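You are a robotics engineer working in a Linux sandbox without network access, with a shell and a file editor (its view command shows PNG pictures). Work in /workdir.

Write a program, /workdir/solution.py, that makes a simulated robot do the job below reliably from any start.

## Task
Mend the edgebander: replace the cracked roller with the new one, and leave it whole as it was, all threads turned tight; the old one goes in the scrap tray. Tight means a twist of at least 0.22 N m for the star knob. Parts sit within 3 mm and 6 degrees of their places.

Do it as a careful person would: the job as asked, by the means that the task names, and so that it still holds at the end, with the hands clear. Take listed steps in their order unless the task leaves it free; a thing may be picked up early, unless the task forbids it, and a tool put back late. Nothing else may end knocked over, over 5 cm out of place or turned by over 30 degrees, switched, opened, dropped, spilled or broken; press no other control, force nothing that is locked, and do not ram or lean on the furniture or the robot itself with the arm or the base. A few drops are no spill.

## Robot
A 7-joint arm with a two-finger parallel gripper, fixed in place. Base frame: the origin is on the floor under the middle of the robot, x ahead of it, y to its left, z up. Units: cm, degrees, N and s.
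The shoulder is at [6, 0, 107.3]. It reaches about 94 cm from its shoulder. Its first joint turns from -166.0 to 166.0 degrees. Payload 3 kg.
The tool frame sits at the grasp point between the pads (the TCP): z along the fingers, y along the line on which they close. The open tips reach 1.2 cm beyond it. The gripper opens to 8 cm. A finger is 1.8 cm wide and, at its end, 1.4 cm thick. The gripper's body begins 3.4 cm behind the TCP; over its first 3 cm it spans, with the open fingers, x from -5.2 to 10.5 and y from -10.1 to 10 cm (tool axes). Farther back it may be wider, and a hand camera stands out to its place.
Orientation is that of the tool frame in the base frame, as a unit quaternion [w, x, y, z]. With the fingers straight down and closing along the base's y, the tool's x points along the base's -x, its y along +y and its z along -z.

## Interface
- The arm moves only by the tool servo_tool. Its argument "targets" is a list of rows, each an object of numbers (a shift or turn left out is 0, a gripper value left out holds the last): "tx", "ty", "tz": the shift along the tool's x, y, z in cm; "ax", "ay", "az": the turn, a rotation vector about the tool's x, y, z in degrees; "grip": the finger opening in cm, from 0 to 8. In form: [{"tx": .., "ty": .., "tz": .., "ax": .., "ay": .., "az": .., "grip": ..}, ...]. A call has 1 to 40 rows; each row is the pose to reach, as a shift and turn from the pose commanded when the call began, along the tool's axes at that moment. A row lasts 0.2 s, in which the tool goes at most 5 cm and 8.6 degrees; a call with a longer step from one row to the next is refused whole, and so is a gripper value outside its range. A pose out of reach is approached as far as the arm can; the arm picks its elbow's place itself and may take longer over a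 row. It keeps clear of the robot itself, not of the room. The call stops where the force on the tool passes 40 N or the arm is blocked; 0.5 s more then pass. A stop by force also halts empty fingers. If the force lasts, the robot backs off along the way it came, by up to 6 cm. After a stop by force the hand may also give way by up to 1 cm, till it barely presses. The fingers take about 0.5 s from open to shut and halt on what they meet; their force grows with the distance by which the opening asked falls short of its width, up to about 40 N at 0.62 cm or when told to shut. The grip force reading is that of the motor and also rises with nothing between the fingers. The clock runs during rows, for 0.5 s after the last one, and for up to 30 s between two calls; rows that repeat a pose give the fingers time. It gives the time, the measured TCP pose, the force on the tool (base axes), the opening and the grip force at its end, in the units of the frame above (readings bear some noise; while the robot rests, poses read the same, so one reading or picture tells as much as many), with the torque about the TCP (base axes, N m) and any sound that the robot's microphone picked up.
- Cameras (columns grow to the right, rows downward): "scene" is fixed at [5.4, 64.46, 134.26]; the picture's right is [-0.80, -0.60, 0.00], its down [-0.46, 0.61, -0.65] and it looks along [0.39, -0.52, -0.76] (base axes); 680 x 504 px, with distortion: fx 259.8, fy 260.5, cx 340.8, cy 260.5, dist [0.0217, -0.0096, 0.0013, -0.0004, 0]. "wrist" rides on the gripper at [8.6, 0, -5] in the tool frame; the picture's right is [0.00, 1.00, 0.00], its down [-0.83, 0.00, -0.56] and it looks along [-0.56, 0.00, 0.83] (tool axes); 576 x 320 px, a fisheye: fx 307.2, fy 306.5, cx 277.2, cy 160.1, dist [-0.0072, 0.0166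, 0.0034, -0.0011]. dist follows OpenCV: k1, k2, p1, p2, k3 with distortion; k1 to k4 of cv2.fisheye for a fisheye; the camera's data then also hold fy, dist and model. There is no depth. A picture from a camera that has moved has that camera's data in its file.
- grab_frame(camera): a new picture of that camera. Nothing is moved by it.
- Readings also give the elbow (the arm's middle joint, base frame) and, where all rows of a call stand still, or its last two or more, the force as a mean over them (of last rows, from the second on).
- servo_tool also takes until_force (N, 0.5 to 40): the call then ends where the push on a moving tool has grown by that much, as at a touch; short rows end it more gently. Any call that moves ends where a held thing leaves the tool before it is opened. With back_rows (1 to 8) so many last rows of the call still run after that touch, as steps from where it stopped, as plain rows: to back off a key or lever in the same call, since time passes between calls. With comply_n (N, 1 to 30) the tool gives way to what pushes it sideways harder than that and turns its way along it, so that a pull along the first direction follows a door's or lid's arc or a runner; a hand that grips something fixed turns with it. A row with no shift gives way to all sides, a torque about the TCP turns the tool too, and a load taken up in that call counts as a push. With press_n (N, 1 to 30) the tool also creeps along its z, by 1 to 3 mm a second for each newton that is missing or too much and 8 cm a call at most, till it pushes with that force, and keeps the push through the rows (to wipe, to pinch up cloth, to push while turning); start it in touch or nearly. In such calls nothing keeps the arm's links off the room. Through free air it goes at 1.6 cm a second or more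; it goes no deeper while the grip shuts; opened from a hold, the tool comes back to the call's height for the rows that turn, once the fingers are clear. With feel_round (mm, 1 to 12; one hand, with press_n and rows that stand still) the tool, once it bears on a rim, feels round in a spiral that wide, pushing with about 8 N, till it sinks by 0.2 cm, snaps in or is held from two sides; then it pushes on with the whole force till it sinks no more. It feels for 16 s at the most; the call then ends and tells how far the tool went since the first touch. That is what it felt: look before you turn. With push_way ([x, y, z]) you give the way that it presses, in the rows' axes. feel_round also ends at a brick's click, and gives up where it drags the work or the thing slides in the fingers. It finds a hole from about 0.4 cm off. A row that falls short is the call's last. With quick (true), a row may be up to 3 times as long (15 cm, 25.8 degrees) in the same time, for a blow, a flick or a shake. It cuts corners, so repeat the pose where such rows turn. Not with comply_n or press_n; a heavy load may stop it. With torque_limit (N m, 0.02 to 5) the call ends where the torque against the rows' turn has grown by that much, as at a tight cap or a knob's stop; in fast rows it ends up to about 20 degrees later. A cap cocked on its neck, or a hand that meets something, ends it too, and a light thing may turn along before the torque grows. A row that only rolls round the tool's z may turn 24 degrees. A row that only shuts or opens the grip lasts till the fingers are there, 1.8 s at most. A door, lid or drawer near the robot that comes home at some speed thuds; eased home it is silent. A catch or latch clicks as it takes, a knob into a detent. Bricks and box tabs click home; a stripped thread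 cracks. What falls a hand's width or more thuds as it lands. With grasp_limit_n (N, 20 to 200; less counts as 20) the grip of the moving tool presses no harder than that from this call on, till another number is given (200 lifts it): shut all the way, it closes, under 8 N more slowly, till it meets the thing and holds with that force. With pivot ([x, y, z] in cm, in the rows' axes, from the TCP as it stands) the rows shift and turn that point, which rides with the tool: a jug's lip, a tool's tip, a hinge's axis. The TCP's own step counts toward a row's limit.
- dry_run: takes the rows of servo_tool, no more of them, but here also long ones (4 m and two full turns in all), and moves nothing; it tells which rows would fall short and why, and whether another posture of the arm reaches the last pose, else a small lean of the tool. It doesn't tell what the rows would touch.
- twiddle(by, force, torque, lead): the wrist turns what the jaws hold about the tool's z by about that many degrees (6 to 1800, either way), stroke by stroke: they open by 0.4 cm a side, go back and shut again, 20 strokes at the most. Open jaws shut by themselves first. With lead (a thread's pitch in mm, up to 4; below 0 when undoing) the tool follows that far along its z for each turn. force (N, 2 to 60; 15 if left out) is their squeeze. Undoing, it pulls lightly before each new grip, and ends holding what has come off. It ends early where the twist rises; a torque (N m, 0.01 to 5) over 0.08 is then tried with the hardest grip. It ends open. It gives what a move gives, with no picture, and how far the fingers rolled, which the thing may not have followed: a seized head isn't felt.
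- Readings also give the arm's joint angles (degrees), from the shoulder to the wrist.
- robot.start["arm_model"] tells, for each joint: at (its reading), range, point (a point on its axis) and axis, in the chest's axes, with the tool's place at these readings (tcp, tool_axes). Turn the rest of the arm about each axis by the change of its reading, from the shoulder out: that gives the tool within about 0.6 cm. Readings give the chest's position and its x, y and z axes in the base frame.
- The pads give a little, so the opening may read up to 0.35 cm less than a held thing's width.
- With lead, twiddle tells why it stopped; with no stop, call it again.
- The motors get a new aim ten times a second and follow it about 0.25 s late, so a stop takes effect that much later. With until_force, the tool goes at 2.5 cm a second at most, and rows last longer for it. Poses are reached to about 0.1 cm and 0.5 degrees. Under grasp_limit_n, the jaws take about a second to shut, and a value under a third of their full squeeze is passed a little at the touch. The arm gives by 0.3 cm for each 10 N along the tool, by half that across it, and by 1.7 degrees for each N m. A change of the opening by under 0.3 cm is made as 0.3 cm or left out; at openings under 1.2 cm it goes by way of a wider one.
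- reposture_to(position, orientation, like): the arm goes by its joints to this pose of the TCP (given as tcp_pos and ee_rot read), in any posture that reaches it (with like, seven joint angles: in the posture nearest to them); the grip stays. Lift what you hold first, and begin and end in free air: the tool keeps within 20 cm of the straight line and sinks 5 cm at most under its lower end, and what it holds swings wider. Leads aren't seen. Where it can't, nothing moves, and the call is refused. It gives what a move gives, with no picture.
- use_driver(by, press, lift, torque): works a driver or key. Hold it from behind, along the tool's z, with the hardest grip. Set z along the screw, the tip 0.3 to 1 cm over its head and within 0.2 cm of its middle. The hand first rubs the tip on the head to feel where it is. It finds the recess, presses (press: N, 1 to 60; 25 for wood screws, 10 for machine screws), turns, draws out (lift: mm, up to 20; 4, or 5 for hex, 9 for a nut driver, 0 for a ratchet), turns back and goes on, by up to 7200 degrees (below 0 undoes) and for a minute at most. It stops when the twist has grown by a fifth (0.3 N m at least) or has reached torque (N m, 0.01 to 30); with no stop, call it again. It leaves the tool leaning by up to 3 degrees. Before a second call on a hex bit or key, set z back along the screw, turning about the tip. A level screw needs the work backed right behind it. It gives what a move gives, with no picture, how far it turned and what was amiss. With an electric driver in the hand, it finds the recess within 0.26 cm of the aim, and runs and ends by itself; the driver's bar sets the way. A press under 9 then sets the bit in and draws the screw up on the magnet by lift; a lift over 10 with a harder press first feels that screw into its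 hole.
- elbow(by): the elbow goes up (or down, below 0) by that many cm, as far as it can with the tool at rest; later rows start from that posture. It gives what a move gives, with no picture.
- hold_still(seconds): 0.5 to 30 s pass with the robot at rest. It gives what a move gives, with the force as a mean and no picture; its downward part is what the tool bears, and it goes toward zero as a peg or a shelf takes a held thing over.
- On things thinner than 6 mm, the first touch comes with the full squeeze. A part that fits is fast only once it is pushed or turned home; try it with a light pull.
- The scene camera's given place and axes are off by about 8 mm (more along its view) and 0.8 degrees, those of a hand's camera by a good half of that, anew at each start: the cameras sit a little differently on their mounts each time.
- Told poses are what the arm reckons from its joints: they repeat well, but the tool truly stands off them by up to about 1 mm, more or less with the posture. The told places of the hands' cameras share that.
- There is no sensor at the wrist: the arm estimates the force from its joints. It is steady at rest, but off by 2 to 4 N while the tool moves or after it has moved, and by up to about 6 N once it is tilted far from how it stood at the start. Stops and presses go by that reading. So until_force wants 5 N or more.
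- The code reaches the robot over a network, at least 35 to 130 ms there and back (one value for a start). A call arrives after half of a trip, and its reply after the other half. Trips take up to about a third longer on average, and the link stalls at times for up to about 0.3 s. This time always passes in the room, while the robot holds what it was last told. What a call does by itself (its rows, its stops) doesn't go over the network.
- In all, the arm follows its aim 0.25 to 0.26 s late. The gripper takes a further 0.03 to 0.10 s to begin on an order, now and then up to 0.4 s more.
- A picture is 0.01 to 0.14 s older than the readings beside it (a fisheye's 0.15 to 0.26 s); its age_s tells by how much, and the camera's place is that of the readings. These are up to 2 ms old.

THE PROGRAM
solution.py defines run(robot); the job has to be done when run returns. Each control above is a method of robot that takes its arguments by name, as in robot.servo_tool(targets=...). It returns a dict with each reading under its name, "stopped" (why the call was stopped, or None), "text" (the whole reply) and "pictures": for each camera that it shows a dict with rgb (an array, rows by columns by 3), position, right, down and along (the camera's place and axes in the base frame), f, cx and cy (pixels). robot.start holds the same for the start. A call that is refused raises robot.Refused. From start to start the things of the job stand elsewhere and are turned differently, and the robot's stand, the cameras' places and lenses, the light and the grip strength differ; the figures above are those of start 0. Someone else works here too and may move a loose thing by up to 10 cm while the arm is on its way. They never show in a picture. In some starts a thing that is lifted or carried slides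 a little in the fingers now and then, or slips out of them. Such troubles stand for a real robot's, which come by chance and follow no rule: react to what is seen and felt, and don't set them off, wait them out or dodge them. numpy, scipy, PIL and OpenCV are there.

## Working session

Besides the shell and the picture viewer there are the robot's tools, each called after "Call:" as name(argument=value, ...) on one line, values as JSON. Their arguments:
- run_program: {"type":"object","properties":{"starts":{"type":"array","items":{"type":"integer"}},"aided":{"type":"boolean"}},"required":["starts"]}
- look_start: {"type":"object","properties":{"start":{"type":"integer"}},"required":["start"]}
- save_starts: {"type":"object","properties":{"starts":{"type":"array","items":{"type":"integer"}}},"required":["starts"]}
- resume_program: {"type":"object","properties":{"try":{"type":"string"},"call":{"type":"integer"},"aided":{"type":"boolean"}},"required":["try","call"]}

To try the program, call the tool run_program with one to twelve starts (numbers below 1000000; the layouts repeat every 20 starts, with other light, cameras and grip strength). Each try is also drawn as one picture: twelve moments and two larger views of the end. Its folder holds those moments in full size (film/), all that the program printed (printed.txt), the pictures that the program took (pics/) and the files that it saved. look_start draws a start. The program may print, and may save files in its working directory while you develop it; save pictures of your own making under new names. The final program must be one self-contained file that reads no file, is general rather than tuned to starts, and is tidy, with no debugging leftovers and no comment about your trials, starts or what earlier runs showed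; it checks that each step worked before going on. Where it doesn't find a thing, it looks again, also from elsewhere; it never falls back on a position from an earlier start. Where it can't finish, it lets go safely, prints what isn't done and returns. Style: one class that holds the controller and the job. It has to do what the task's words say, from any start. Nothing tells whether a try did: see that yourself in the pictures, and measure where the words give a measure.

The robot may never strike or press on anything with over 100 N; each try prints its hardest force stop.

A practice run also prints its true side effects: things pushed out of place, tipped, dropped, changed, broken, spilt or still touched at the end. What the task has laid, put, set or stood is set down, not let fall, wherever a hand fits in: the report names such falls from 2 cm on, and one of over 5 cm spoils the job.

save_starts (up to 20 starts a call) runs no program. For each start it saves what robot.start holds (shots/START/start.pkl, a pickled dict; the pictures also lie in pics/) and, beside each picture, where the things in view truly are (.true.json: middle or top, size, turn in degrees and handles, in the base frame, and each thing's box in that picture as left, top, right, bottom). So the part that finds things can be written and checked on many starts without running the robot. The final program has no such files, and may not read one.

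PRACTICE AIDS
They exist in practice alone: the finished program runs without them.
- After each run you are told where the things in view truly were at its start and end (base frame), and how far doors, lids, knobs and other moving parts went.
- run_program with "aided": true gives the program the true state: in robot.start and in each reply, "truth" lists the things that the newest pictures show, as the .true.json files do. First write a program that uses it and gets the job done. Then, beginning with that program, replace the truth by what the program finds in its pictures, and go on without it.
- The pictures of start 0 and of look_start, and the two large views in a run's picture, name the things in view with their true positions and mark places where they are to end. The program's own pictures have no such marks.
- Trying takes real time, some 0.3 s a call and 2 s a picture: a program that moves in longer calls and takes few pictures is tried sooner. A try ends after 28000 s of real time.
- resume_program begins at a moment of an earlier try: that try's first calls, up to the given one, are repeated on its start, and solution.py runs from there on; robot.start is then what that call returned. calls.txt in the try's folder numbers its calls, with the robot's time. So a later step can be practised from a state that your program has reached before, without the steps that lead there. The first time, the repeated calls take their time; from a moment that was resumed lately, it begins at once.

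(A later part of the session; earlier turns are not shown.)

```bash
cd /workdir && cat build.sh && wc -l src/* && cat src/a_geom.py src/b_model.py
```

```text
#!/bin/bash
# build.sh final | dev [extra files]
cd /workdir
cat src/a_geom.py src/b_model.py src/c_vision.py src/d_job.py > dev/lib.py
cp dev/lib.py solution.py
if [ "$1" != final ]; then shift; cat dev/trace.py "$@" >> solution.py; fi
python3 -m py_compile solution.py && wc -l dev/lib.py
  150 src/a_geom.py
   81 src/b_model.py
  254 src/c_vision.py
  558 src/d_job.py
 1043 total
"""Mend the edgebander: swap its cracked roller for the new one.

The star knob and the bridge bar come off and are parked, the cracked roller goes into
the scrap tray, and new roller, bar and knob go on in the leaflet's order. Things are
found by fitting their outlines to the pictures. Units: cm, degrees, N and s.
"""
from types import SimpleNamespace

import cv2
import numpy as np
from scipy.optimize import least_squares
from scipy.spatial.transform import Rotation

UP = np.array([0.0, 0.0, 1.0])


# ---------------------------------------------------------------- poses and shapes

def pose(position=(0, 0, 0), turn=(0, 0, 0)):
    """A 4x4 pose from a position and a rotation vector."""
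    matrix = np.eye(4)
    matrix[:3, :3] = Rotation.from_rotvec(np.asarray(turn, float), degrees=True).as_matrix()
    matrix[:3, 3] = position
    return matrix


def level(x=0.0, y=0.0, z=0.0, yaw=0.0):
    return pose((x, y, z), (0, 0, yaw))


def pitched(angle):
    return pose(turn=(0, angle, 0))


def raised(place, height):
    return pose(height * UP) @ place


def spun(place, yaw):
    """A pose turned about the plumb line through its origin."""
    return level(*place[:3, 3], yaw) @ pose(-place[:3, 3]) @ place


def inverse(matrix):
    return np.linalg.inv(matrix)


def carry(matrix, points):
    return np.asarray(points, float) @ matrix[:3, :3].T + matrix[:3, 3]


def turn_of(matrix):
    return Rotation.from_matrix(matrix[:3, :3]).as_rotvec(degrees=True)


def yaw_of(matrix):
    return float(np.degrees(np.arctan2(matrix[1, 0], matrix[0, 0])))


def tilt_of(matrix):
    return float(np.degrees(np.arccos(np.clip(matrix[2, 2], -1, 1))))


def azimuth_of(matrix):
    return float(np.degrees(np.arctan2(matrix[1, 3], matrix[0, 3])))


def apart(first, second):
    return float(np.linalg.norm(first[:3, 3] - second[:3, 3]))


def wrap(angle, period=360.0):
    return (angle + period / 2) % period - period / 2


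def unit(vectors):
    return vectors / (np.linalg.norm(vectors, axis=-1, keepdims=True) + 1e-9)


def box(xs, ys, zs):
    """An upright box, with points and outward normals along its rim."""
    corners = np.array([(xs[0], ys[0]), (xs[1], ys[0]), (xs[1], ys[1]), (xs[0], ys[1])], float)
    rim, normals = [], []
    for start, end in zip(corners, np.roll(corners, -1, axis=0)):
        count = int(np.clip(np.linalg.norm(end - start) / 0.15, 2, 60))
        rim.extend(np.linspace(start, end, count))
        normals.extend([unit(end - start)[::-1] * (1, -1)] * count)
    return SimpleNamespace(rim=np.array(rim), normals=np.array(normals), zs=zs,
                           centre=corners.mean(axis=0), half=np.ptp(corners, axis=0) / 2, radius=0.0, lobe=0.0)


def cylinder(centre, radius, zs, lobe=0.0):
    """An upright cylinder; with `lobe`, a six-lobed star whose valleys are that deep."""
    angles = np.linspace(0, 2 * np.pi, 72, endpoint=False)
    radii = radius - lobe * (1 - np.cos(6 * angles)) / 2
    rim = np.column_stack([np.cos(angles), np.sin(angles)]) * radii[:, None] + centre
    normals = unit(np.roll(rim, -1, axis=0) - np.roll(rim, 1, axis=0))[:, ::-1] * (1, -1)
    return SimpleNamespace(rim=rim, normals=normals, zs=zs,
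                           centre=np.array(centre, float), half=np.zeros(2), radius=radius, lobe=lobe)


def distance_to(solids, points):
    """Signed distance of points to the nearest of the (pose, shapes) solids."""
    nearest = np.full(np.shape(points)[:-1], np.inf)
    for place, shapes in solids:
        local = carry(inverse(place), points)
        for shape in shapes:
            flat = np.abs(local[..., :2] - shape.centre) - shape.half
            side = np.linalg.norm(np.maximum(flat, 0), axis=-1) + np.minimum(flat.max(axis=-1), 0) - shape.radius
            if shape.lobe:
                side += shape.lobe * (1 - np.cos(6 * np.arctan2(flat[..., 1], flat[..., 0]))) / 2
            height = np.maximum(shape.zs[0] - local[..., 2], local[..., 2] - shape.zs[1])
            gap = np.hypot(np.maximum(side, 0), np.maximum(height, 0)) + np.minimum(np.maximum(side, height), 0)
            nearest = np.minimum(nearest, gap)
    return nearest


def rim_points(shapes):
    return np.vstack([np.column_stack([shape.rim[::2], np.full(len(shape.rim[::2]), z)])
                      for shape in shapes for z in shape.zs])


def clearance(place, shapes, solids):
    """The least gap between placed shapes and the solids; below 0 where they overlap."""
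    theirs = np.vstack([carry(where, rim_points(parts)) for where, parts in solids])
    return min(distance_to(solids, carry(place, rim_points(shapes))).min(), distance_to([(place, shapes)], theirs).min())


def silhouette(shapes, eye):
    """Points on the joint outline of shapes as seen from `eye`, with tangents and outward directions."""
    pieces = []
    for shape in shapes:
        count = len(shape.rim)
        normals = np.column_stack([shape.normals, np.zeros(count)])
        facing = np.sum(shape.normals * (eye[:2] - shape.rim), axis=1) > 0
        for z, sign in zip(shape.zs, (-1, 1)):
            keep = facing != (sign * (eye[2] - z) > 0)
            points = np.column_stack([shape.rim, np.full(count, z)])
            pieces.append((points[keep], np.cross(UP, normals[keep]), normals[keep] + sign * UP))
        heights = np.arange(shape.zs[0] + 0.1, shape.zs[1] - 0.05, 0.15)
        for index in np.flatnonzero(facing != np.roll(facing, -1)):
            pair = [index, (index + 1) % count]
            points = np.append(shape.rim[pair].mean(axis=0), 0) + heights[:, None] * UP
            pieces.append((points, 0 * points + UP, 0 * points + normals[pair].mean(axis=0)))
    points, tangents, outward = (np.concatenate(column) for column in zip(*pieces))
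    rays = points[:, None] + unit(eye - points)[:, None] * np.arange(-3, 3, 0.08)[:, None]
    free = distance_to([(np.eye(4), shapes)], rays).min(axis=1) > -0.012
    return points[free], tangents[free], outward[free]


# ---------------------------------------------------------------- the things of the job

# The machine's frame: origin on the plate's top at the spindle, x towards the rear post.
USUAL_BENCH_HEIGHT = 74.0
BENCH_Z = -2.4
STUD_TOP = 6.8
THREAD_PITCH_MM = 1.25
TIGHT_NM = 0.45
BENCH = box((-60, 60), (-100, 100), (BENCH_Z - 9, BENCH_Z))
BASE = box((-8.6, 8.4), (-12.0, 18.0), (BENCH_Z, -0.02))
PLATE = box((-8.3, 8.1), (-11.7, 17.7), (-0.01, 0.0))
COIL = [cylinder((5.5, 12.3), 4.4, (0.5, 2.9)), cylinder((5.5, 12.3), 5.1, (0.0, 0.5))]
FITTINGS = COIL + [
    cylinder((5.5, 12.3), 0.7, (0.0, 3.6)),                                                 # coil's axle
    box((-1.3, 1.1), (-14.2, 20.2), (BENCH_Z, -1.4)),                                       # lugs
    box((-2.0, -1.6), (5.0, 18.0), (0.0, 2.6)), box((-2.0, 0.3), (5.0, 18.0), (0.0, 0.6)),  # fences
    box((-2.0, -1.6), (-12.0, -5.0), (0.0, 2.6)), box((-2.0, 0.3), (-12.0, -5.0), (0.0, 0.6)),
    cylinder((5.0, 0.0), 0.9, (0.0, 4.7)), cylinder((5.0, 0.0), 0.4, (4.7, 6.2)),           # rear post
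    cylinder((0.0, 0.0), 0.6, (0.0, 4.7)), cylinder((0.0, 0.0), 0.4, (4.7, STUD_TOP)),      # spindle
]
TRAY_FLOOR = -1.0
TRAY_INSIDE = (6.1, 4.6)
TRAY_WALLS = [box((-6.5, 6.5), (-5.0, 5.0), (-1.4, TRAY_FLOOR)),
              box((-6.5, -6.1), (-5.0, 5.0), (-1.4, 1.4)), box((6.1, 6.5), (-5.0, 5.0), (-1.4, 1.4)),
              box((-6.5, 6.5), (-5.0, -4.6), (-1.4, 1.4)), box((-6.5, 6.5), (4.6, 5.0), (-1.4, 1.4))]

# Per thing: `rests` are its ways of lying (turn from upright, height of its middle, period of
# its yaw), `period` is its symmetry about its own z, `half` half its height, `grip` the TCP's
# height over its middle, `width` what the jaws close on and `seat` its place on the machine.
NEW, OLD, BAR, KNOB, TRAY = "new roller", "cracked roller", "bridge bar", "star knob", "scrap tray"
ROLLER = dict(shapes=[cylinder((0, 0), 2.1, (-1.87, 1.87)), cylinder((0, 0), 1.87, (-2.1, 2.1))],
              rests=[((0, 0, 0), 2.1, 0), ((0, 90, 0), 2.1, 180)], period=0, half=2.1,
              grip=1.45, width=4.2, seat=level(0, 0, 2.5))
THINGS = {
    NEW: SimpleNamespace(colour="orange", **ROLLER),
    OLD: SimpleNamespace(colour="brown", **ROLLER),
    BAR: SimpleNamespace(
        colour="yellow", shapes=[box((-4.1, 4.1), (-1.6, 1.6), (-0.5, 0.5))],
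        rests=[((0, 0, 0), 0.5, 180), ((90, 0, 0), 1.6, 180)], period=180, half=0.5,
        grip=0.9, width=3.2, seat=level(2.5, 0, 5.2)),
    KNOB: SimpleNamespace(
        colour="black", shapes=[cylinder((0, 0), 1.8, (-0.26, 0.95), lobe=0.34), cylinder((0, 0), 1.0, (-1.15, -0.26))],
        rests=[((0, 0, 0), 1.15, 60), ((0, 180, 0), 1.15, 60), ((0, 90, 0), 1.56, 360), ((0, 58, 0), 1.46, 360)],
        period=60, half=1.15, grip=0.85, width=3.4, seat=level(0, 0, 6.85)),
    TRAY: SimpleNamespace(
        colour="red", shapes=[box((-6.45, 6.45), (-4.95, 4.95), (-1.4, 1.4))],
        rests=[((0, 0, 0), 1.4, 180)], period=180, half=1.4),
}

TIP = 1.2
DOWN = pose(turn=(0, 180, 0))
PALM = [box((-3.4, 3.4), (-10.3, 10.3), (-12.0, -3.3)), box((-5.2, -3.4), (-4.0, 4.0), (-12.0, -3.3)),
        box((3.4, 10.7), (-2.5, 2.5), (-9.0, -3.2))]

ATTEMPTS = 6
OVERHEAD = 11.0     # the TCP's height over the plate at which the empty hand passes over all parts

# Places of the hand (x, y, z, yaw) in the machine's frame, and free places on its plate.
SURVEY_POSES = [(0, 0, 20, 0), (-1, 6, 13, 0), (0, 0, 13, 75), (-1, -6, 13, 0), (0, 0, 13, -75), (0, 0, 12, 0)]
LOOKOUTS = [(-10, 22, 24, 0), (-10, -4, 24, 0), (-6, 38, 24, 0), (2, 12, 24, 60), (2, 6, 24, -60), (-20, 10, 26, 0)]
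PARKING = [(-6.2, y) for y in (-9.5, -7, -4, 0, 4, 8, 12, 15)]


def fingers(opening):
    """The two fingers in the tool's frame."""
    inner = opening / 2
    return [box((-half, half), sorted((side * inner, side * (inner + thick))), zs)
            for side in (-1, 1)
            for half, thick, zs in ((0.9, 1.45, (-0.3, TIP)), (1.05, 2.0, (-1.6, -0.3)), (1.1, 2.7, (-3.4, -1.6)))]


def heading_of(tool):
    """The way that the hand camera faces, from the line on which the jaws close."""
    return float(np.degrees(np.arctan2(-tool[0, 1], tool[1, 1])))


def entry_of(name):
    """How far above its seat a part is when its underside is level with the stud's top."""
    return STUD_TOP + THINGS[name].half - THINGS[name].seat[2, 3]
```

```bash
cd /workdir && cat src/c_vision.py
```

```text
# ---------------------------------------------------------------- pictures

def ramp(values, zero, one):
    return np.clip((values - zero) / (one - zero), 0, 1)


def make_view(picture, hand=None):
    """A picture with its camera's pose and maps of how well each pixel fits each colour."""
    rgb = cv2.GaussianBlur(picture["rgb"].astype(np.float32), (0, 0), 0.6)
    logs = np.log(rgb + 2)
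    warm, gold = logs[..., 0] - logs[..., 1], logs[..., 1] - logs[..., 2]
    pale = (np.abs(warm - 0.15) < 0.22) & (np.abs(gold - 0.12) < 0.2) & (rgb.min(axis=2) > 35) & (rgb.max(axis=2) < 250)
    if pale.sum() < 100:
        pale = np.ones_like(pale)
    warm, gold = warm - np.median(warm[pale]), gold - np.median(gold[pale])
    light = rgb[..., 1] / np.median(rgb[..., 1][pale])
    grey = ramp(np.hypot(warm, gold), 0.3, 0.17)
    colours = {
        "yellow": ramp(gold - 1.5 * np.maximum(warm, 0.15), 0.15, 0.45) * ramp(warm, -0.1, 0.05),
        "orange": ramp(warm, 0.33, 0.47) * ramp(gold, 0.35, 0.6),
        "red": ramp(warm, 0.35, 0.6) * ramp(gold - 0.3 * warm, 0.25, 0.1),
        "brown": ramp(warm + gold, 0.15, 0.35) * ramp(warm - gold, 0.35, 0.15) * ramp(warm, 0.55, 0.45) * ramp(gold, 1.1, 0.9),
        "black": ramp(np.hypot(warm, gold), 0.45, 0.3) * ramp(light, 0.85, 0.25),
        "grey": grey * ramp(light, 0.45, 0.65),
    }
    camera = np.eye(4)
    camera[:3, :3] = Rotation.from_matrix(np.column_stack([picture[k] for k in ("right", "down", "along")])).as_matrix()
    camera[:3, 3] = picture["position"]
    return SimpleNamespace(rgb=rgb, light=light, colours=colours, camera=camera, hand=hand or [],
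                           fisheye=picture["model"] == "fisheye", dist=np.asarray(picture["dist"], float),
                           focal=np.array([picture["f"], picture["fy"]]), centre=np.array([picture["cx"], picture["cy"]]))


def to_pixels(view, points):
    """Pixels of points given in the camera's frame; points behind it land far outside."""
    k = view.dist
    flat = points[..., :2] / np.maximum(points[..., 2:], 1e-3)
    r = np.linalg.norm(flat, axis=-1, keepdims=True) + 1e-9
    if view.fisheye:
        angle = np.arctan(r)
        flat = flat / r * angle * np.polyval([*k[3::-1], 1], angle ** 2)
    else:
        x, y, r2 = flat[..., :1], flat[..., 1:], np.minimum(r * r, 3.5)
        flat = flat * np.polyval([k[4], k[1], k[0], 1], r2) + np.concatenate(
            [2 * k[2] * x * y + k[3] * (r2 + 2 * x * x), k[2] * (r2 + 2 * y * y) + 2 * k[3] * x * y], axis=-1)
    return flat * view.focal + view.centre


def project(view, points):
    return to_pixels(view, carry(inverse(view.camera), points))


def on_plane(view, pixels, z):
    """Where the rays through these pixels meet the level plane at height z."""
    matrix = np.array([[view.focal[0], 0, view.centre[0]], [0, view.focal[1], view.centre[1]], [0, 0, 1]])
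    undistort = cv2.fisheye.undistortPoints if view.fisheye else cv2.undistortPoints
    flat = undistort(np.asarray(pixels, float).reshape(-1, 1, 2), matrix, view.dist).reshape(-1, 2)
    rays = np.column_stack([flat, np.ones(len(flat))]) @ view.camera[:3, :3].T
    return view.camera[:3, 3] + rays * (z - view.camera[2, 3]) / np.minimum(rays[:, 2:], -1e-3)


def in_picture(view, pixels, margin=0.0):
    size = np.array(view.light.shape[::-1])
    return np.all((pixels >= margin) & (pixels <= size - 1 - margin), axis=-1)


def sample(image, pixels):
    """Bilinear samples of an image at an array of pixels."""
    limit = np.array(image.shape[1::-1]) - 1.001
    pixels = np.clip(pixels, 0, limit)
    x, y = pixels[..., 0].astype(int), pixels[..., 1].astype(int)
    a, b = pixels[..., 0] - x, pixels[..., 1] - y
    if image.ndim == 3:
        a, b = a[..., None], b[..., None]
    return (image[y, x] * (1 - a) + image[y, x + 1] * a) * (1 - b) + (image[y + 1, x] * (1 - a) + image[y + 1, x + 1] * a) * b


def in_sight(view, points, solids, margin=0.1):
    """Which points lie in the picture with neither a solid nor a finger in front of them."""
    offsets = view.camera[:3, 3] - points
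    steps = np.arange(0.5, 14, 0.3)[:, None]
    clear = distance_to(solids, points[:, None] + unit(offsets)[:, None] * steps).min(axis=1, initial=9) > margin
    if view.hand:
        near = view.camera[:3, 3] - unit(offsets)[:, None] * np.arange(6, 14, 0.3)[:, None]
        clear &= distance_to(view.hand, near).min(axis=1, initial=9) > 0.15
    return clear & in_picture(view, project(view, points), 4)


def find_edges(view, place, shapes, colour, solids, reach):
    """Outline points of a placed shape and where the picture shows them, within `reach` pixels.

    Returns points in the shape's frame, edge pixels, edge normals and how many were sought.
    """
    local, tangents, outward = silhouette(shapes, carry(inverse(place), view.camera[:3, 3]))
    keep = in_sight(view, carry(place, local), solids)
    local, tangents, outward = local[keep], tangents[keep], outward[keep]
    pixels, along, out = (project(view, carry(place, local + step)) for step in (0, 0.01 * tangents, 0.01 * outward))
    normals = unit(along - pixels)[:, ::-1] * (1, -1)
    normals *= np.sign(np.sum(normals * (out - pixels), axis=1, keepdims=True))
    offsets = np.arange(-reach, reach + 0.01, 0.5)

    def profile(image, shift):
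        return sample(image, pixels[:, None] + normals[:, None] * (offsets + shift)[:, None])

    if colour == "bright":
        strength = np.maximum(profile(view.rgb, -1) - profile(view.rgb, 1), 0).mean(axis=2)
        score = strength * profile(view.colours["grey"], -2.5) * (profile(view.light, -4) > 1.08 * profile(view.light, 3))
    elif colour == "black":
        strength = np.maximum(profile(view.rgb, 1) - profile(view.rgb, -1), 0).max(axis=2)
        ratio = profile(view.rgb, -2.5).sum(axis=2) / (profile(view.rgb, 2.5).sum(axis=2) + 1)
        score = 4 * np.sqrt(strength) * ramp(ratio, 0.9, 0.55) * ramp(profile(view.colours[colour], -2.5), 0.1, 0.6)
    else:
        strength = np.linalg.norm(profile(view.rgb, -1) - profile(view.rgb, 1), axis=2)
        change = profile(view.colours[colour], -2.5) - profile(view.colours[colour], 2.5)
        score = np.sqrt(strength) * np.maximum(change - 0.3, 0) * 4
    peaks = (strength[:, 1:-1] >= strength[:, :-2]) & (strength[:, 1:-1] > strength[:, 2:])
    score = score[:, 1:-1] * peaks * (1 - 0.5 * (offsets[1:-1] / reach) ** 2)
    best, rows = score.argmax(axis=1), np.arange(len(local))
    before, peak, after = (strength[rows, best + shift] for shift in range(3))
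    found = offsets[best + 1] + 0.25 * (after - before) / np.maximum(2 * peak - before - after, 1e-6)
    edges = pixels + normals * found[:, None]
    good = (score[rows, best] > 2.5) & in_picture(view, edges, 2)
    return local[good], edges[good], normals[good], len(local)


def softened(misfits, scale):
    """Misfits whose squares sum to the Cauchy loss, so that stray edges weigh little."""
    return np.sign(misfits) * scale * np.sqrt(np.log1p((misfits / scale) ** 2))


def fit_outlines(views, place, outlines, freedom, reaches, axes=None, mount_freedom=np.zeros(6)):
    """Move a thing, and if allowed the camera on its mount, till its outlines match the views.

    `outlines` lists (pose in the thing, shape, colour, solids in the thing's frame that may
    hide it). `freedom` gives the expected error of its shift and turn along `axes`.
    Returns the pose, the mount's correction and the share of the outline that matches.
    """
    spread = np.concatenate([freedom, mount_freedom])
    free = np.flatnonzero(spread)
    pivot = pose(place[:3, 3])
    if axes is not None:
        pivot[:3, :3] = axes[:3, :3]
    rest = inverse(pivot) @ place

    def unpack(values):
        full = np.zeros(12)
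        full[free] = values * spread[free]
        return pivot @ pose(full[:3], full[3:6]) @ rest, pose(full[6:9], full[9:])

    def misfits(values):
        moved, mount = unpack(values)
        return np.concatenate([np.sum((to_pixels(view, carry(inverse(view.camera @ mount) @ moved, points)) - edges) * normals, axis=1)
                               for view, points, edges, normals in matches])

    values, match = np.zeros(len(free)), 0.0
    for reach in reaches:
        moved, mount = unpack(values)
        matches, sought = [], 0
        for view in views:
            corrected = SimpleNamespace(**{**vars(view), "camera": view.camera @ mount})
            for offset, shapes, colour, solids in outlines:
                solids = [(moved @ where, parts) for where, parts in solids]
                points, edges, normals, count = find_edges(corrected, moved @ offset, shapes, colour, solids, reach)
                matches.append((view, carry(offset, points), edges, normals))
                sought += count
        found = sum(len(points) for _, points, _, _ in matches)
        if found < 12:
            return moved, mount, 0.0
        scale, prior = max(0.4, reach / 6), 0.5 * np.sqrt(max(found / 30, 1))
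        values = least_squares(lambda v: np.concatenate([softened(misfits(v), scale), prior * v]), values, max_nfev=30).x
        match = np.sum(np.abs(misfits(values)) < 1.5) / max(sought, 50)
    return (*unpack(values), match)


def cover(view, solids):
    """The pixels that the solids cover."""
    mask = np.zeros(view.light.shape, np.uint8)
    for place, shapes in solids:
        for shape in shapes:
            pixels = np.clip(project(view, carry(place, rim_points([shape]))), -2000, 2000)
            cv2.fillConvexPoly(mask, cv2.convexHull(np.round(pixels * 4).astype(np.int32)), 1, shift=2)
    return mask > 0


def blobs(mask, least):
    """The connected patches of a mask as (patch, middle), largest first."""
    count, labels, stats, middles = cv2.connectedComponentsWithStats(mask.astype(np.uint8))
    order = sorted(range(1, count), key=lambda i: -stats[i, cv2.CC_STAT_AREA])
    return [(labels == i, middles[i]) for i in order[:25] if stats[i, cv2.CC_STAT_AREA] >= least]


def spot_machine(view, plate_z):
    """The machine's rough pose, from the colours of bar, knob, coil and plate, and a score up to 1."""
    ring = np.array([(np.cos(a), np.sin(a), 0) for a in np.arange(8) * np.pi / 4])
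    marks = [("yellow", [(x, y, 5.7) for x in (3.2, 4, 6) for y in (-1, 1)]),
             ("black", ring + (0, 0, 7.6)),
             ("brown", ring * 3 + (5.5, 12.3, 2.9))]
    inside = np.array([(-7, y, 0) for y in range(-10, 17, 4)] + [(x, -10, 0) for x in (-4, 3, 6.5)], float)
    outside = np.array([(-11, y, BENCH_Z) for y in range(-10, 17, 4)] + [(x, -15, BENCH_Z) for x in (-4, 3, 6.5)], float)
    best = (0.0, None)
    for _, middle in blobs(view.colours["yellow"] > 0.5, 5):
        seed = on_plane(view, middle, plate_z + 5.5)[0]
        if np.linalg.norm(seed[:2]) > 110:
            continue
        places = np.array([level(seed[0], seed[1], plate_z, yaw) @ level(-back, side)
                           for yaw in range(0, 360, 3) for back in (2.5, 3.3, 4.1, 4.9) for side in (-0.7, 0, 0.7)])

        def look_up(image, points):
            pixels = project(view, np.einsum("nij,mj->nmi", places[:, :3, :3], np.array(points, float)) + places[:, None, :3, 3])
            return sample(image, pixels), in_picture(view, pixels)

        shares = [np.where(seen, value, 0.3).mean(axis=1) for value, seen in (look_up(view.colours[c], p) for c, p in marks)]
        (plate, seen), (bench, also_seen) = look_up(view.light, inside), look_up(view.light, outside)
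        contrast = ramp(plate / (bench + 0.01), 1.0, 1.2) * look_up(view.colours["grey"], inside)[0]
        shares.append(np.where(seen & also_seen, contrast, 0.3).mean(axis=1))
        scores = np.prod(shares, axis=0) ** 0.25
        if scores.max() > best[0]:
            best = (float(scores.max()), places[scores.argmax()])
    return best


def guesses(view, thing, supports, hidden):
    """Poses at which a thing would cover a patch of its colour, as (overlap, pose), best first.

    `supports` lists (height, test of a point) for the surfaces that it may lie on.
    """
    found = []
    for threshold in (0.3, 0.55, 0.8) if thing.colour == "black" else (0.5,):
        mask = ((view.colours[thing.colour] > threshold) & ~hidden).astype(np.uint8)
        mask = cv2.morphologyEx(cv2.morphologyEx(mask, cv2.MORPH_CLOSE, np.ones((3, 3))), cv2.MORPH_OPEN, np.ones((3, 3)))
        for patch, middle in blobs(mask, 30):
            contour = max(cv2.findContours(patch.astype(np.uint8), cv2.RETR_EXTERNAL, cv2.CHAIN_APPROX_SIMPLE)[0], key=len)
            patch = cv2.fillConvexPoly(np.zeros_like(mask), cv2.convexHull(contour), 1) > 0
            middle = np.argwhere(patch).mean(axis=0)[::-1]
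            for floor, bears in supports:
                for turn, height, period in thing.rests:
                    centre = on_plane(view, middle, floor + height)[0]
                    if not bears(centre):
                        continue
                    tried = []
                    for yaw in np.arange(0, max(period, 1), 20 if period > 180 else 10):
                        place = level(*centre, yaw) @ pose(turn=turn)
                        covered = cover(view, [(place, thing.shapes)]) & ~hidden
                        if not 0.4 < patch.sum() / (covered.sum() + 1) < 1.8:
                            break
                        shift = centre - on_plane(view, np.argwhere(covered).mean(axis=0)[::-1], floor + height)[0]
                        place = pose(shift) @ place
                        covered = cover(view, [(place, thing.shapes)]) & ~hidden
                        tried.append((np.sum(covered & patch) / np.sum(covered | patch), place))
                    if tried:
                        found.append(max(tried, key=lambda guess: guess[0]))
    return sorted(found, key=lambda guess: -guess[0])
```

```bash
cd /workdir && sed -n 1,330p src/d_job.py
```

```text
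# ---------------------------------------------------------------- the controller and the job

class Setback(Exception):
    """A step did not work out; it is begun afresh from what can be seen."""


class Mender:
    """Moves the arm, keeps track of the things and does the job."""

    def __init__(self, robot):
        self.robot = robot
        self.reading = robot.start
        self.mount = np.eye(4)      # correction of the hand camera's told pose
        self.machine = None
        self.places = {}            # where the things were last seen
        self.held = None            # the name of the thing in the hand
        self.hold = None            # its pose in the tool's frame

    # ------------------------------------------------------------ moving

    @property
    def tool(self):
        turn = Rotation.from_quat(np.roll(self.reading["ee_rot"], -1))
        return pose(self.reading["tcp_pos"], turn.as_rotvec(degrees=True))

    @property
    def held_place(self):
        return self.tool @ self.hold

    def work(self, control, **arguments):
        """Work one of the robot's controls and keep its readings; True if nothing stopped it."""
        self.reading = control(**arguments)
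        if self.held and self.reading["opening"] < 1.5:
            name, self.places[self.held], self.held = self.held, self.held_place, None
            raise Setback(f"the {name} slipped out of the fingers")
        return not self.reading["stopped"]

    def rows(self, steps, **options):
        rows = [dict(zip(("tx", "ty", "tz", "ax", "ay", "az"), map(float, step))) for step in steps]
        return self.work(self.robot.servo_tool, targets=rows, **options)

    def move(self, goal, speed, **options):
        """Take the tool straight to a pose, eased unless it feels its way; True if it got there."""
        shift = inverse(self.tool) @ goal
        way, turn = shift[:3, 3], turn_of(shift)
        count = int(min(max(np.linalg.norm(way) / speed, np.linalg.norm(turn) / 26) / 0.2 + 1, 39))
        shares = np.append(np.arange(1, count + 1) / count, 1)
        if "until_force" not in options:
            shares = shares ** 2 * (3 - 2 * shares)
        return self.rows(np.outer(shares, [*way, *turn]), **options)

    def go(self, goal, speed=14.0, **options):
        if not self.move(goal, speed, **options):
            raise Setback(f"the hand did not get through ({self.reading['stopped']})")

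    def settle(self, goal):
        """Work off what is left between the tool and a pose that it has nearly reached."""
        for _ in range(3):
            if apart(self.tool, goal) > 0.04 or np.linalg.norm(turn_of(inverse(self.tool) @ goal)) > 0.4:
                self.go(goal, 2.0)

    def feel(self, height, force=6.0, speed=0.75):
        """Creep up or down till something pushes back; True if it did."""
        return not self.move(raised(self.tool, height), speed, until_force=force)

    def open(self, opening):
        self.held = None
        if abs(opening - self.reading["opening"]) > 0.15:
            self.work(self.robot.servo_tool, targets=[{"grip": float(min(opening, 8))}])

    def shut(self, name):
        """Close the jaws on a thing, gently where they are to meet it."""
        width, before = THINGS[name].width, self.reading["opening"]
        steps = np.arange(min(before - 0.35, width + 0.35), width - 0.8, -0.35)
        if not self.work(self.robot.servo_tool, targets=[{"grip": float(grip)} for grip in [*steps, 0]]):
            self.work(self.robot.servo_tool, targets=[{"grip": 0}])
        if abs(self.reading["opening"] - width) > 0.65:
            self.open(before)
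            raise Setback(f"the fingers missed the {name}")

    def roll_at(self, tool):
        """Roughly what the last joint reads with the tool at a pose, and how far that is from its stops."""
        low, high = self.robot.start["arm_model"]["range"][-1]
        off_middle = wrap(azimuth_of(tool) - heading_of(tool) - (low + high) / 2)
        return (low + high) / 2 + off_middle, (high - low) / 2 - abs(off_middle)

    def solids(self, but=None):
        things = [(place, TRAY_WALLS if name == TRAY else THINGS[name].shapes)
                  for name, place in self.places.items() if name != but]
        return [(self.machine, [BENCH, BASE, *FITTINGS]), *things]

    def room(self, tool, opening, but=None):
        return clearance(tool, PALM + fingers(opening), self.solids(but))

    def lifted_clear(self, tool):
        """A pose, raised as far as the hand and what it holds need to pass over everything."""
        if self.machine is None:
            return tool
        if not self.held:
            tool = raised(tool, max(self.machine[2, 3] + OVERHEAD - tool[2, 3], 0))
        while self.room(tool, self.reading["opening"]) < 1.0 or (
                self.held and clearance(tool @ self.hold, THINGS[self.held].shapes, self.solids()) < 1.2):
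            tool = raised(tool, 0.4)
        return tool

    def travel(self, goal, opening=None):
        """Go up, across and down to a pose, turning the wrist the way that it can go."""
        start, speed = self.tool, 10.0 if self.held else 14.0
        rough = azimuth_of(goal) - azimuth_of(start) - self.roll_at(goal)[0] + self.reading["joint angles"][-1]
        swing = rough + wrap(heading_of(goal) - heading_of(start) - rough)
        way, lean = goal[:3, 3] - start[:3, 3], turn_of(inverse(spun(start, swing)) @ goal)

        def on_route(share):
            tool = pose(share * way) @ spun(start, share * swing) @ pose(turn=share * lean)
            return raised(tool, height - tool[2, 3])

        height, effort = max(start[2, 3], goal[2, 3]), np.linalg.norm(way[:2]) + (abs(swing) + np.linalg.norm(lean)) / 10
        for share in np.linspace(0, 1, int(effort / 1.5) + 2):
            height = self.lifted_clear(on_route(share))[2, 3]
        if height > start[2, 3] + 0.15:
            self.go(on_route(0), speed / 2)
        if opening is not None:
            self.open(opening)
        if effort > 0.3:
            for share in np.linspace(0, 1, int(abs(swing) / (150 if np.linalg.norm(lean) < 5 else 45)) + 2)[1:]:
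                self.go(on_route(share), speed)
        if self.machine is not None and goal[2, 3] < min(height - 0.15, self.machine[2, 3] + OVERHEAD - 0.5):
            self.go(goal, 2.5, until_force=10)
        elif goal[2, 3] < height - 0.15:
            self.go(goal, speed / 2)

    # ------------------------------------------------------------ seeing

    def look(self, camera="wrist"):
        picture = self.robot.grab_frame(camera=camera)["pictures"][camera]
        if camera != "wrist":
            return make_view(picture)
        view = make_view(picture, [(self.tool, fingers(self.reading["opening"]))])
        view.camera = view.camera @ self.mount
        return view

    def screens(self, place, but=None):
        """All that may hide a thing from the camera, in the thing's own frame."""
        held = [(self.held_place, THINGS[self.held].shapes)] if self.held else []
        return [(inverse(place) @ where, shapes) for where, shapes in self.solids(but) + held]

    def machine_outlines(self, *names):
        """The outlines of the plate and of the named parts in their seats."""
        return [(np.eye(4), [PLATE], "bright", self.screens(self.machine))] + [
            (THINGS[name].seat, THINGS[name].shapes, THINGS[name].colour, self.screens(self.machine, name)) for name in names]

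    def set_machine(self, place):
        self.machine = place
        self.places = {name: place @ THINGS[name].seat for name in (OLD, BAR, KNOB)}

    def sight_machine(self):
        """Get the hand camera over the machine, looking around for it if need be."""
        plate_z = USUAL_BENCH_HEIGHT - BENCH_Z
        home = pose(self.robot.start["tcp_pos"]) @ DOWN
        for azimuth in (0, 35, -35, 70, -70):
            self.machine = None
            self.travel(level(yaw=azimuth) @ home, 8.0)
            for camera in ("scene", "wrist"):
                score, place = spot_machine(self.look(camera), plate_z)
                if score > 0.55:
                    self.travel(place @ level(-3, 0, 25) @ DOWN)
                    view = self.look()
                    score, place = spot_machine(view, plate_z)
                if score > 0.55:
                    self.set_machine(place)
                    place, _, match = fit_outlines([view], place, self.machine_outlines(BAR), [2, 2, 0.5, 0, 0, 5], (20, 12, 6, 3))
                    if match > 0.35:
                        return self.set_machine(place)
        raise Setback("the edgebander is nowhere to be seen")

    def survey(self):
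        """Measure the machine's pose and the hand camera's mount together, the height by a touch."""
        self.mount = np.eye(4)
        self.sight_machine()
        views = []
        for place in SURVEY_POSES:
            self.travel(self.machine @ level(*place) @ DOWN)
            views.append(self.look())
        outlines = self.machine_outlines(BAR, KNOB)
        place, _, match = fit_outlines(views, self.machine, outlines, [1, 1, 2, 0, 0, 3], (20, 14, 8, 4),
                                       mount_freedom=[0.4, 0.4, 0, 0.6, 0.6, 0.6])
        if match < 0.5:
            raise Setback("the edgebander does not look as it should")
        touch = THINGS[KNOB].seat[2, 3] + THINGS[KNOB].half + TIP
        self.open(0)
        self.go(place @ level(z=touch + 2) @ DOWN)
        if not self.feel(-4, speed=0.55):
            raise Setback("the fingers did not feel the star knob")
        place[2, 3] = self.tool[2, 3] - touch
        self.go(raised(self.tool, 2))
        place, self.mount, match = fit_outlines(views, place, outlines, [1, 1, 0, 0, 0, 3], (20, 14, 8, 4, 3, 2.5),
                                                mount_freedom=[0.4, 0.4, 0.6, 0.6, 0.6, 0.6])
        if match < 0.5:
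            raise Setback("the edgebander does not look as it should")
        self.set_machine(place)

    def spindle_lift(self, name, place):
        """How far above its seat a part sits on the spindle; None if it is not on the spindle."""
        if name == TRAY:
            return None
        shift = (inverse(self.machine) @ place)[:3, 3] - THINGS[name].seat[:3, 3]
        return shift[2] if np.linalg.norm(shift[:2]) < 0.6 and shift[2] > -0.6 else None

    def in_tray(self, point):
        return TRAY in self.places and bool(np.all(np.abs(carry(inverse(self.places[TRAY]), point)[:2]) < TRAY_INSIDE))

    def guess(self, name, view):
        """Likely poses of a loose thing in a view, best first."""
        def on_plate(point):
            return distance_to([(self.machine, [BASE])], np.append(point[:2], z - 1)) < 0

        def on_bench(point):
            x, y, _ = carry(inverse(self.machine), point)
            return -25 < x < 25 and -30 < y < 60 and not on_plate(point) and (name == TRAY or not self.in_tray(point))

        z = self.machine[2, 3]
        supports = [(z + BENCH_Z, on_bench)]
        if name != TRAY:
            supports += [(z, on_plate), (z + BENCH_Z + THINGS[TRAY].half + TRAY_FLOOR, self.in_tray)]
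        hidden = cover(view, view.hand + [(self.machine, COIL)])
        return [place for overlap, place in guesses(view, THINGS[name], supports, hidden) if overlap > 0.45]

    def measure(self, name, views, start, freedom=None):
        """Fit a thing to views, by default as it rests; gives how well it matches and its pose."""
        thing = THINGS[name]
        if freedom is None:
            yaw = 0 if thing.period == 0 and tilt_of(start) < 5 else 10
            freedom = [1, 1, 0.03, 0, 0, yaw] if self.spindle_lift(name, start) is None else [0.04, 0.1, 0.4, 0, 0, yaw]
        outline = (np.eye(4), thing.shapes, thing.colour, self.screens(start, name))
        place, _, match = fit_outlines(views, start, [outline], freedom, (14, 8, 4, 3), level(yaw=heading_of(self.tool)))
        return match, place

    def recognise(self, name, views):
        """Find a thing in near views, lying, leaning or on the spindle, and note its pose; True if it is there."""
        thing = THINGS[name]
        starts = [place for view in views for place in self.guess(name, view)[:4]]
        if name != TRAY:
            starts += [self.machine @ thing.seat @ level(z=lift, yaw=yaw)
                       for lift in np.arange(0, entry_of(name) + 0.4, 0.6) for yaw in ((0, 20, 40) if name == KNOB else (0,))]
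        fits = sorted((self.measure(name, views, start) for start in starts), key=lambda fit: -fit[0])
        if fits and fits[0][0] < 0.75 and name != TRAY:
            leaning = [self.measure(name, views, place, [1, 1, 1, 15, 15, 15]) for _, place in fits[:4]]
            fits += [(match - 0.15, place) for match, place in leaning]
        match, place = max(fits, key=lambda fit: fit[0], default=(0, None))
        there = match > (0.4 if name == TRAY else 0.55)
        if there:
            self.places[name] = place
        return there

    def still_there(self, name, view, enough):
        """Measure a thing where it is thought to be; True if it has not moved."""
        match, place = self.measure(name, [view], self.places[name])
        there = match > enough and apart(place, self.places[name]) < 0.6
        if there:
            self.places[name] = place
        return there

    def look_over(self, place, aside=0.0):
        height = max(place[2, 3] + 8, self.machine[2, 3] + OVERHEAD)
        self.travel(level(*place[:2, 3], height, yaw_of(self.machine)) @ level(0, aside) @ DOWN, 7.0)
        return self.look()

    def inspect(self, name, rough):
        """Look from two sides at a place where a thing may be; True if it is there or close by."""
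        for _ in range(3):
            if not self.recognise(name, [self.look_over(rough, aside) for aside in (-4, 4)]):
                return False
            if apart(rough, self.places[name]) < 5:
                return True
            rough = self.places[name]
        return False

    def find(self, name):
        """Look for a thing where it was last, then from the lookouts; gives its pose."""
        if name in self.places:
            if self.still_there(name, self.look_over(self.places[name]), 0.5 if name == TRAY else 0.75):
                return self.places[name]
            if self.inspect(name, self.places.pop(name)):
                return self.places[name]
        tried = []
        for lookout in LOOKOUTS:
            self.travel(self.machine @ level(*lookout) @ DOWN, 8.0)
            for rough in self.guess(name, self.look())[:3] + self.guess(name, self.look("scene"))[:2]:
                if all(apart(rough, other) > 3 for other in tried):
                    tried.append(rough)
                    if self.inspect(name, rough):
                        return self.places[name]
        self.places.pop(name, None)
        raise Setback(f"the {name} is nowhere to be seen")

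    def measure_hold(self, view):
        """See how the held thing sits in the fingers; it mostly slides along them."""
        thing = THINGS[self.held]
        place, _, match = fit_outlines([view], self.held_place, [(np.eye(4), thing.shapes, thing.colour, [])],
                                       [0.02, 0.1, 0.4, 0, 0, 2 if thing.period else 0], (24, 14, 8, 4, 3), self.tool)
        if match < 0.45:
            raise Setback(f"the {self.held} sits askew in the fingers")
        self.hold = inverse(self.tool) @ place
        return match

    # ------------------------------------------------------------ handling

    def grasps(self, name):
        """Ways to take a thing with the jaws closing level, as (cost, pose of the tool)."""
        thing, place = THINGS[name], self.places[name]
        if tilt_of(place) > 90 and name != KNOB:
            place = self.places[name] = place @ pose(turn=(180, 0, 0))
        upright = tilt_of(place) < 8 or tilt_of(place) > 172
        if name == BAR:
            yaws = [(yaw_of(place) + turn, 0) for turn in (0, 180)]
        elif not upright:
            yaws = [(np.degrees(np.arctan2(place[1, 2], place[0, 2])) + turn, 0) for turn in (0, 180)]
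        elif name == KNOB:
            yaws = [(yaw_of(place) + turn, 0.0 if turn % 60 else 0.25) for turn in range(0, 360, 30)]
        else:
            yaws = [(yaw_of(self.machine) + turn, 0) for turn in range(0, 360, 15)]
        for yaw, cost in yaws:
            for pitch in (0, -15, 15, -30, 30, 40, 50):
                if upright or name == BAR:
                    point = place[:3, 3] + (thing.grip + min(abs(pitch), 30) / 120) * UP
                else:
                    point = place[:3, 3] + (0.2 if name == KNOB else 0.5) * thing.half * place[:3, 2] + 0.3 * UP
                tool = level(*point, yaw) @ pitched(pitch) @ DOWN
                askew = tilt_of(inverse(tool @ DOWN) @ place)
                to_rear = max(-tool[:3, 2] @ self.machine[:3, 0], 0)
```

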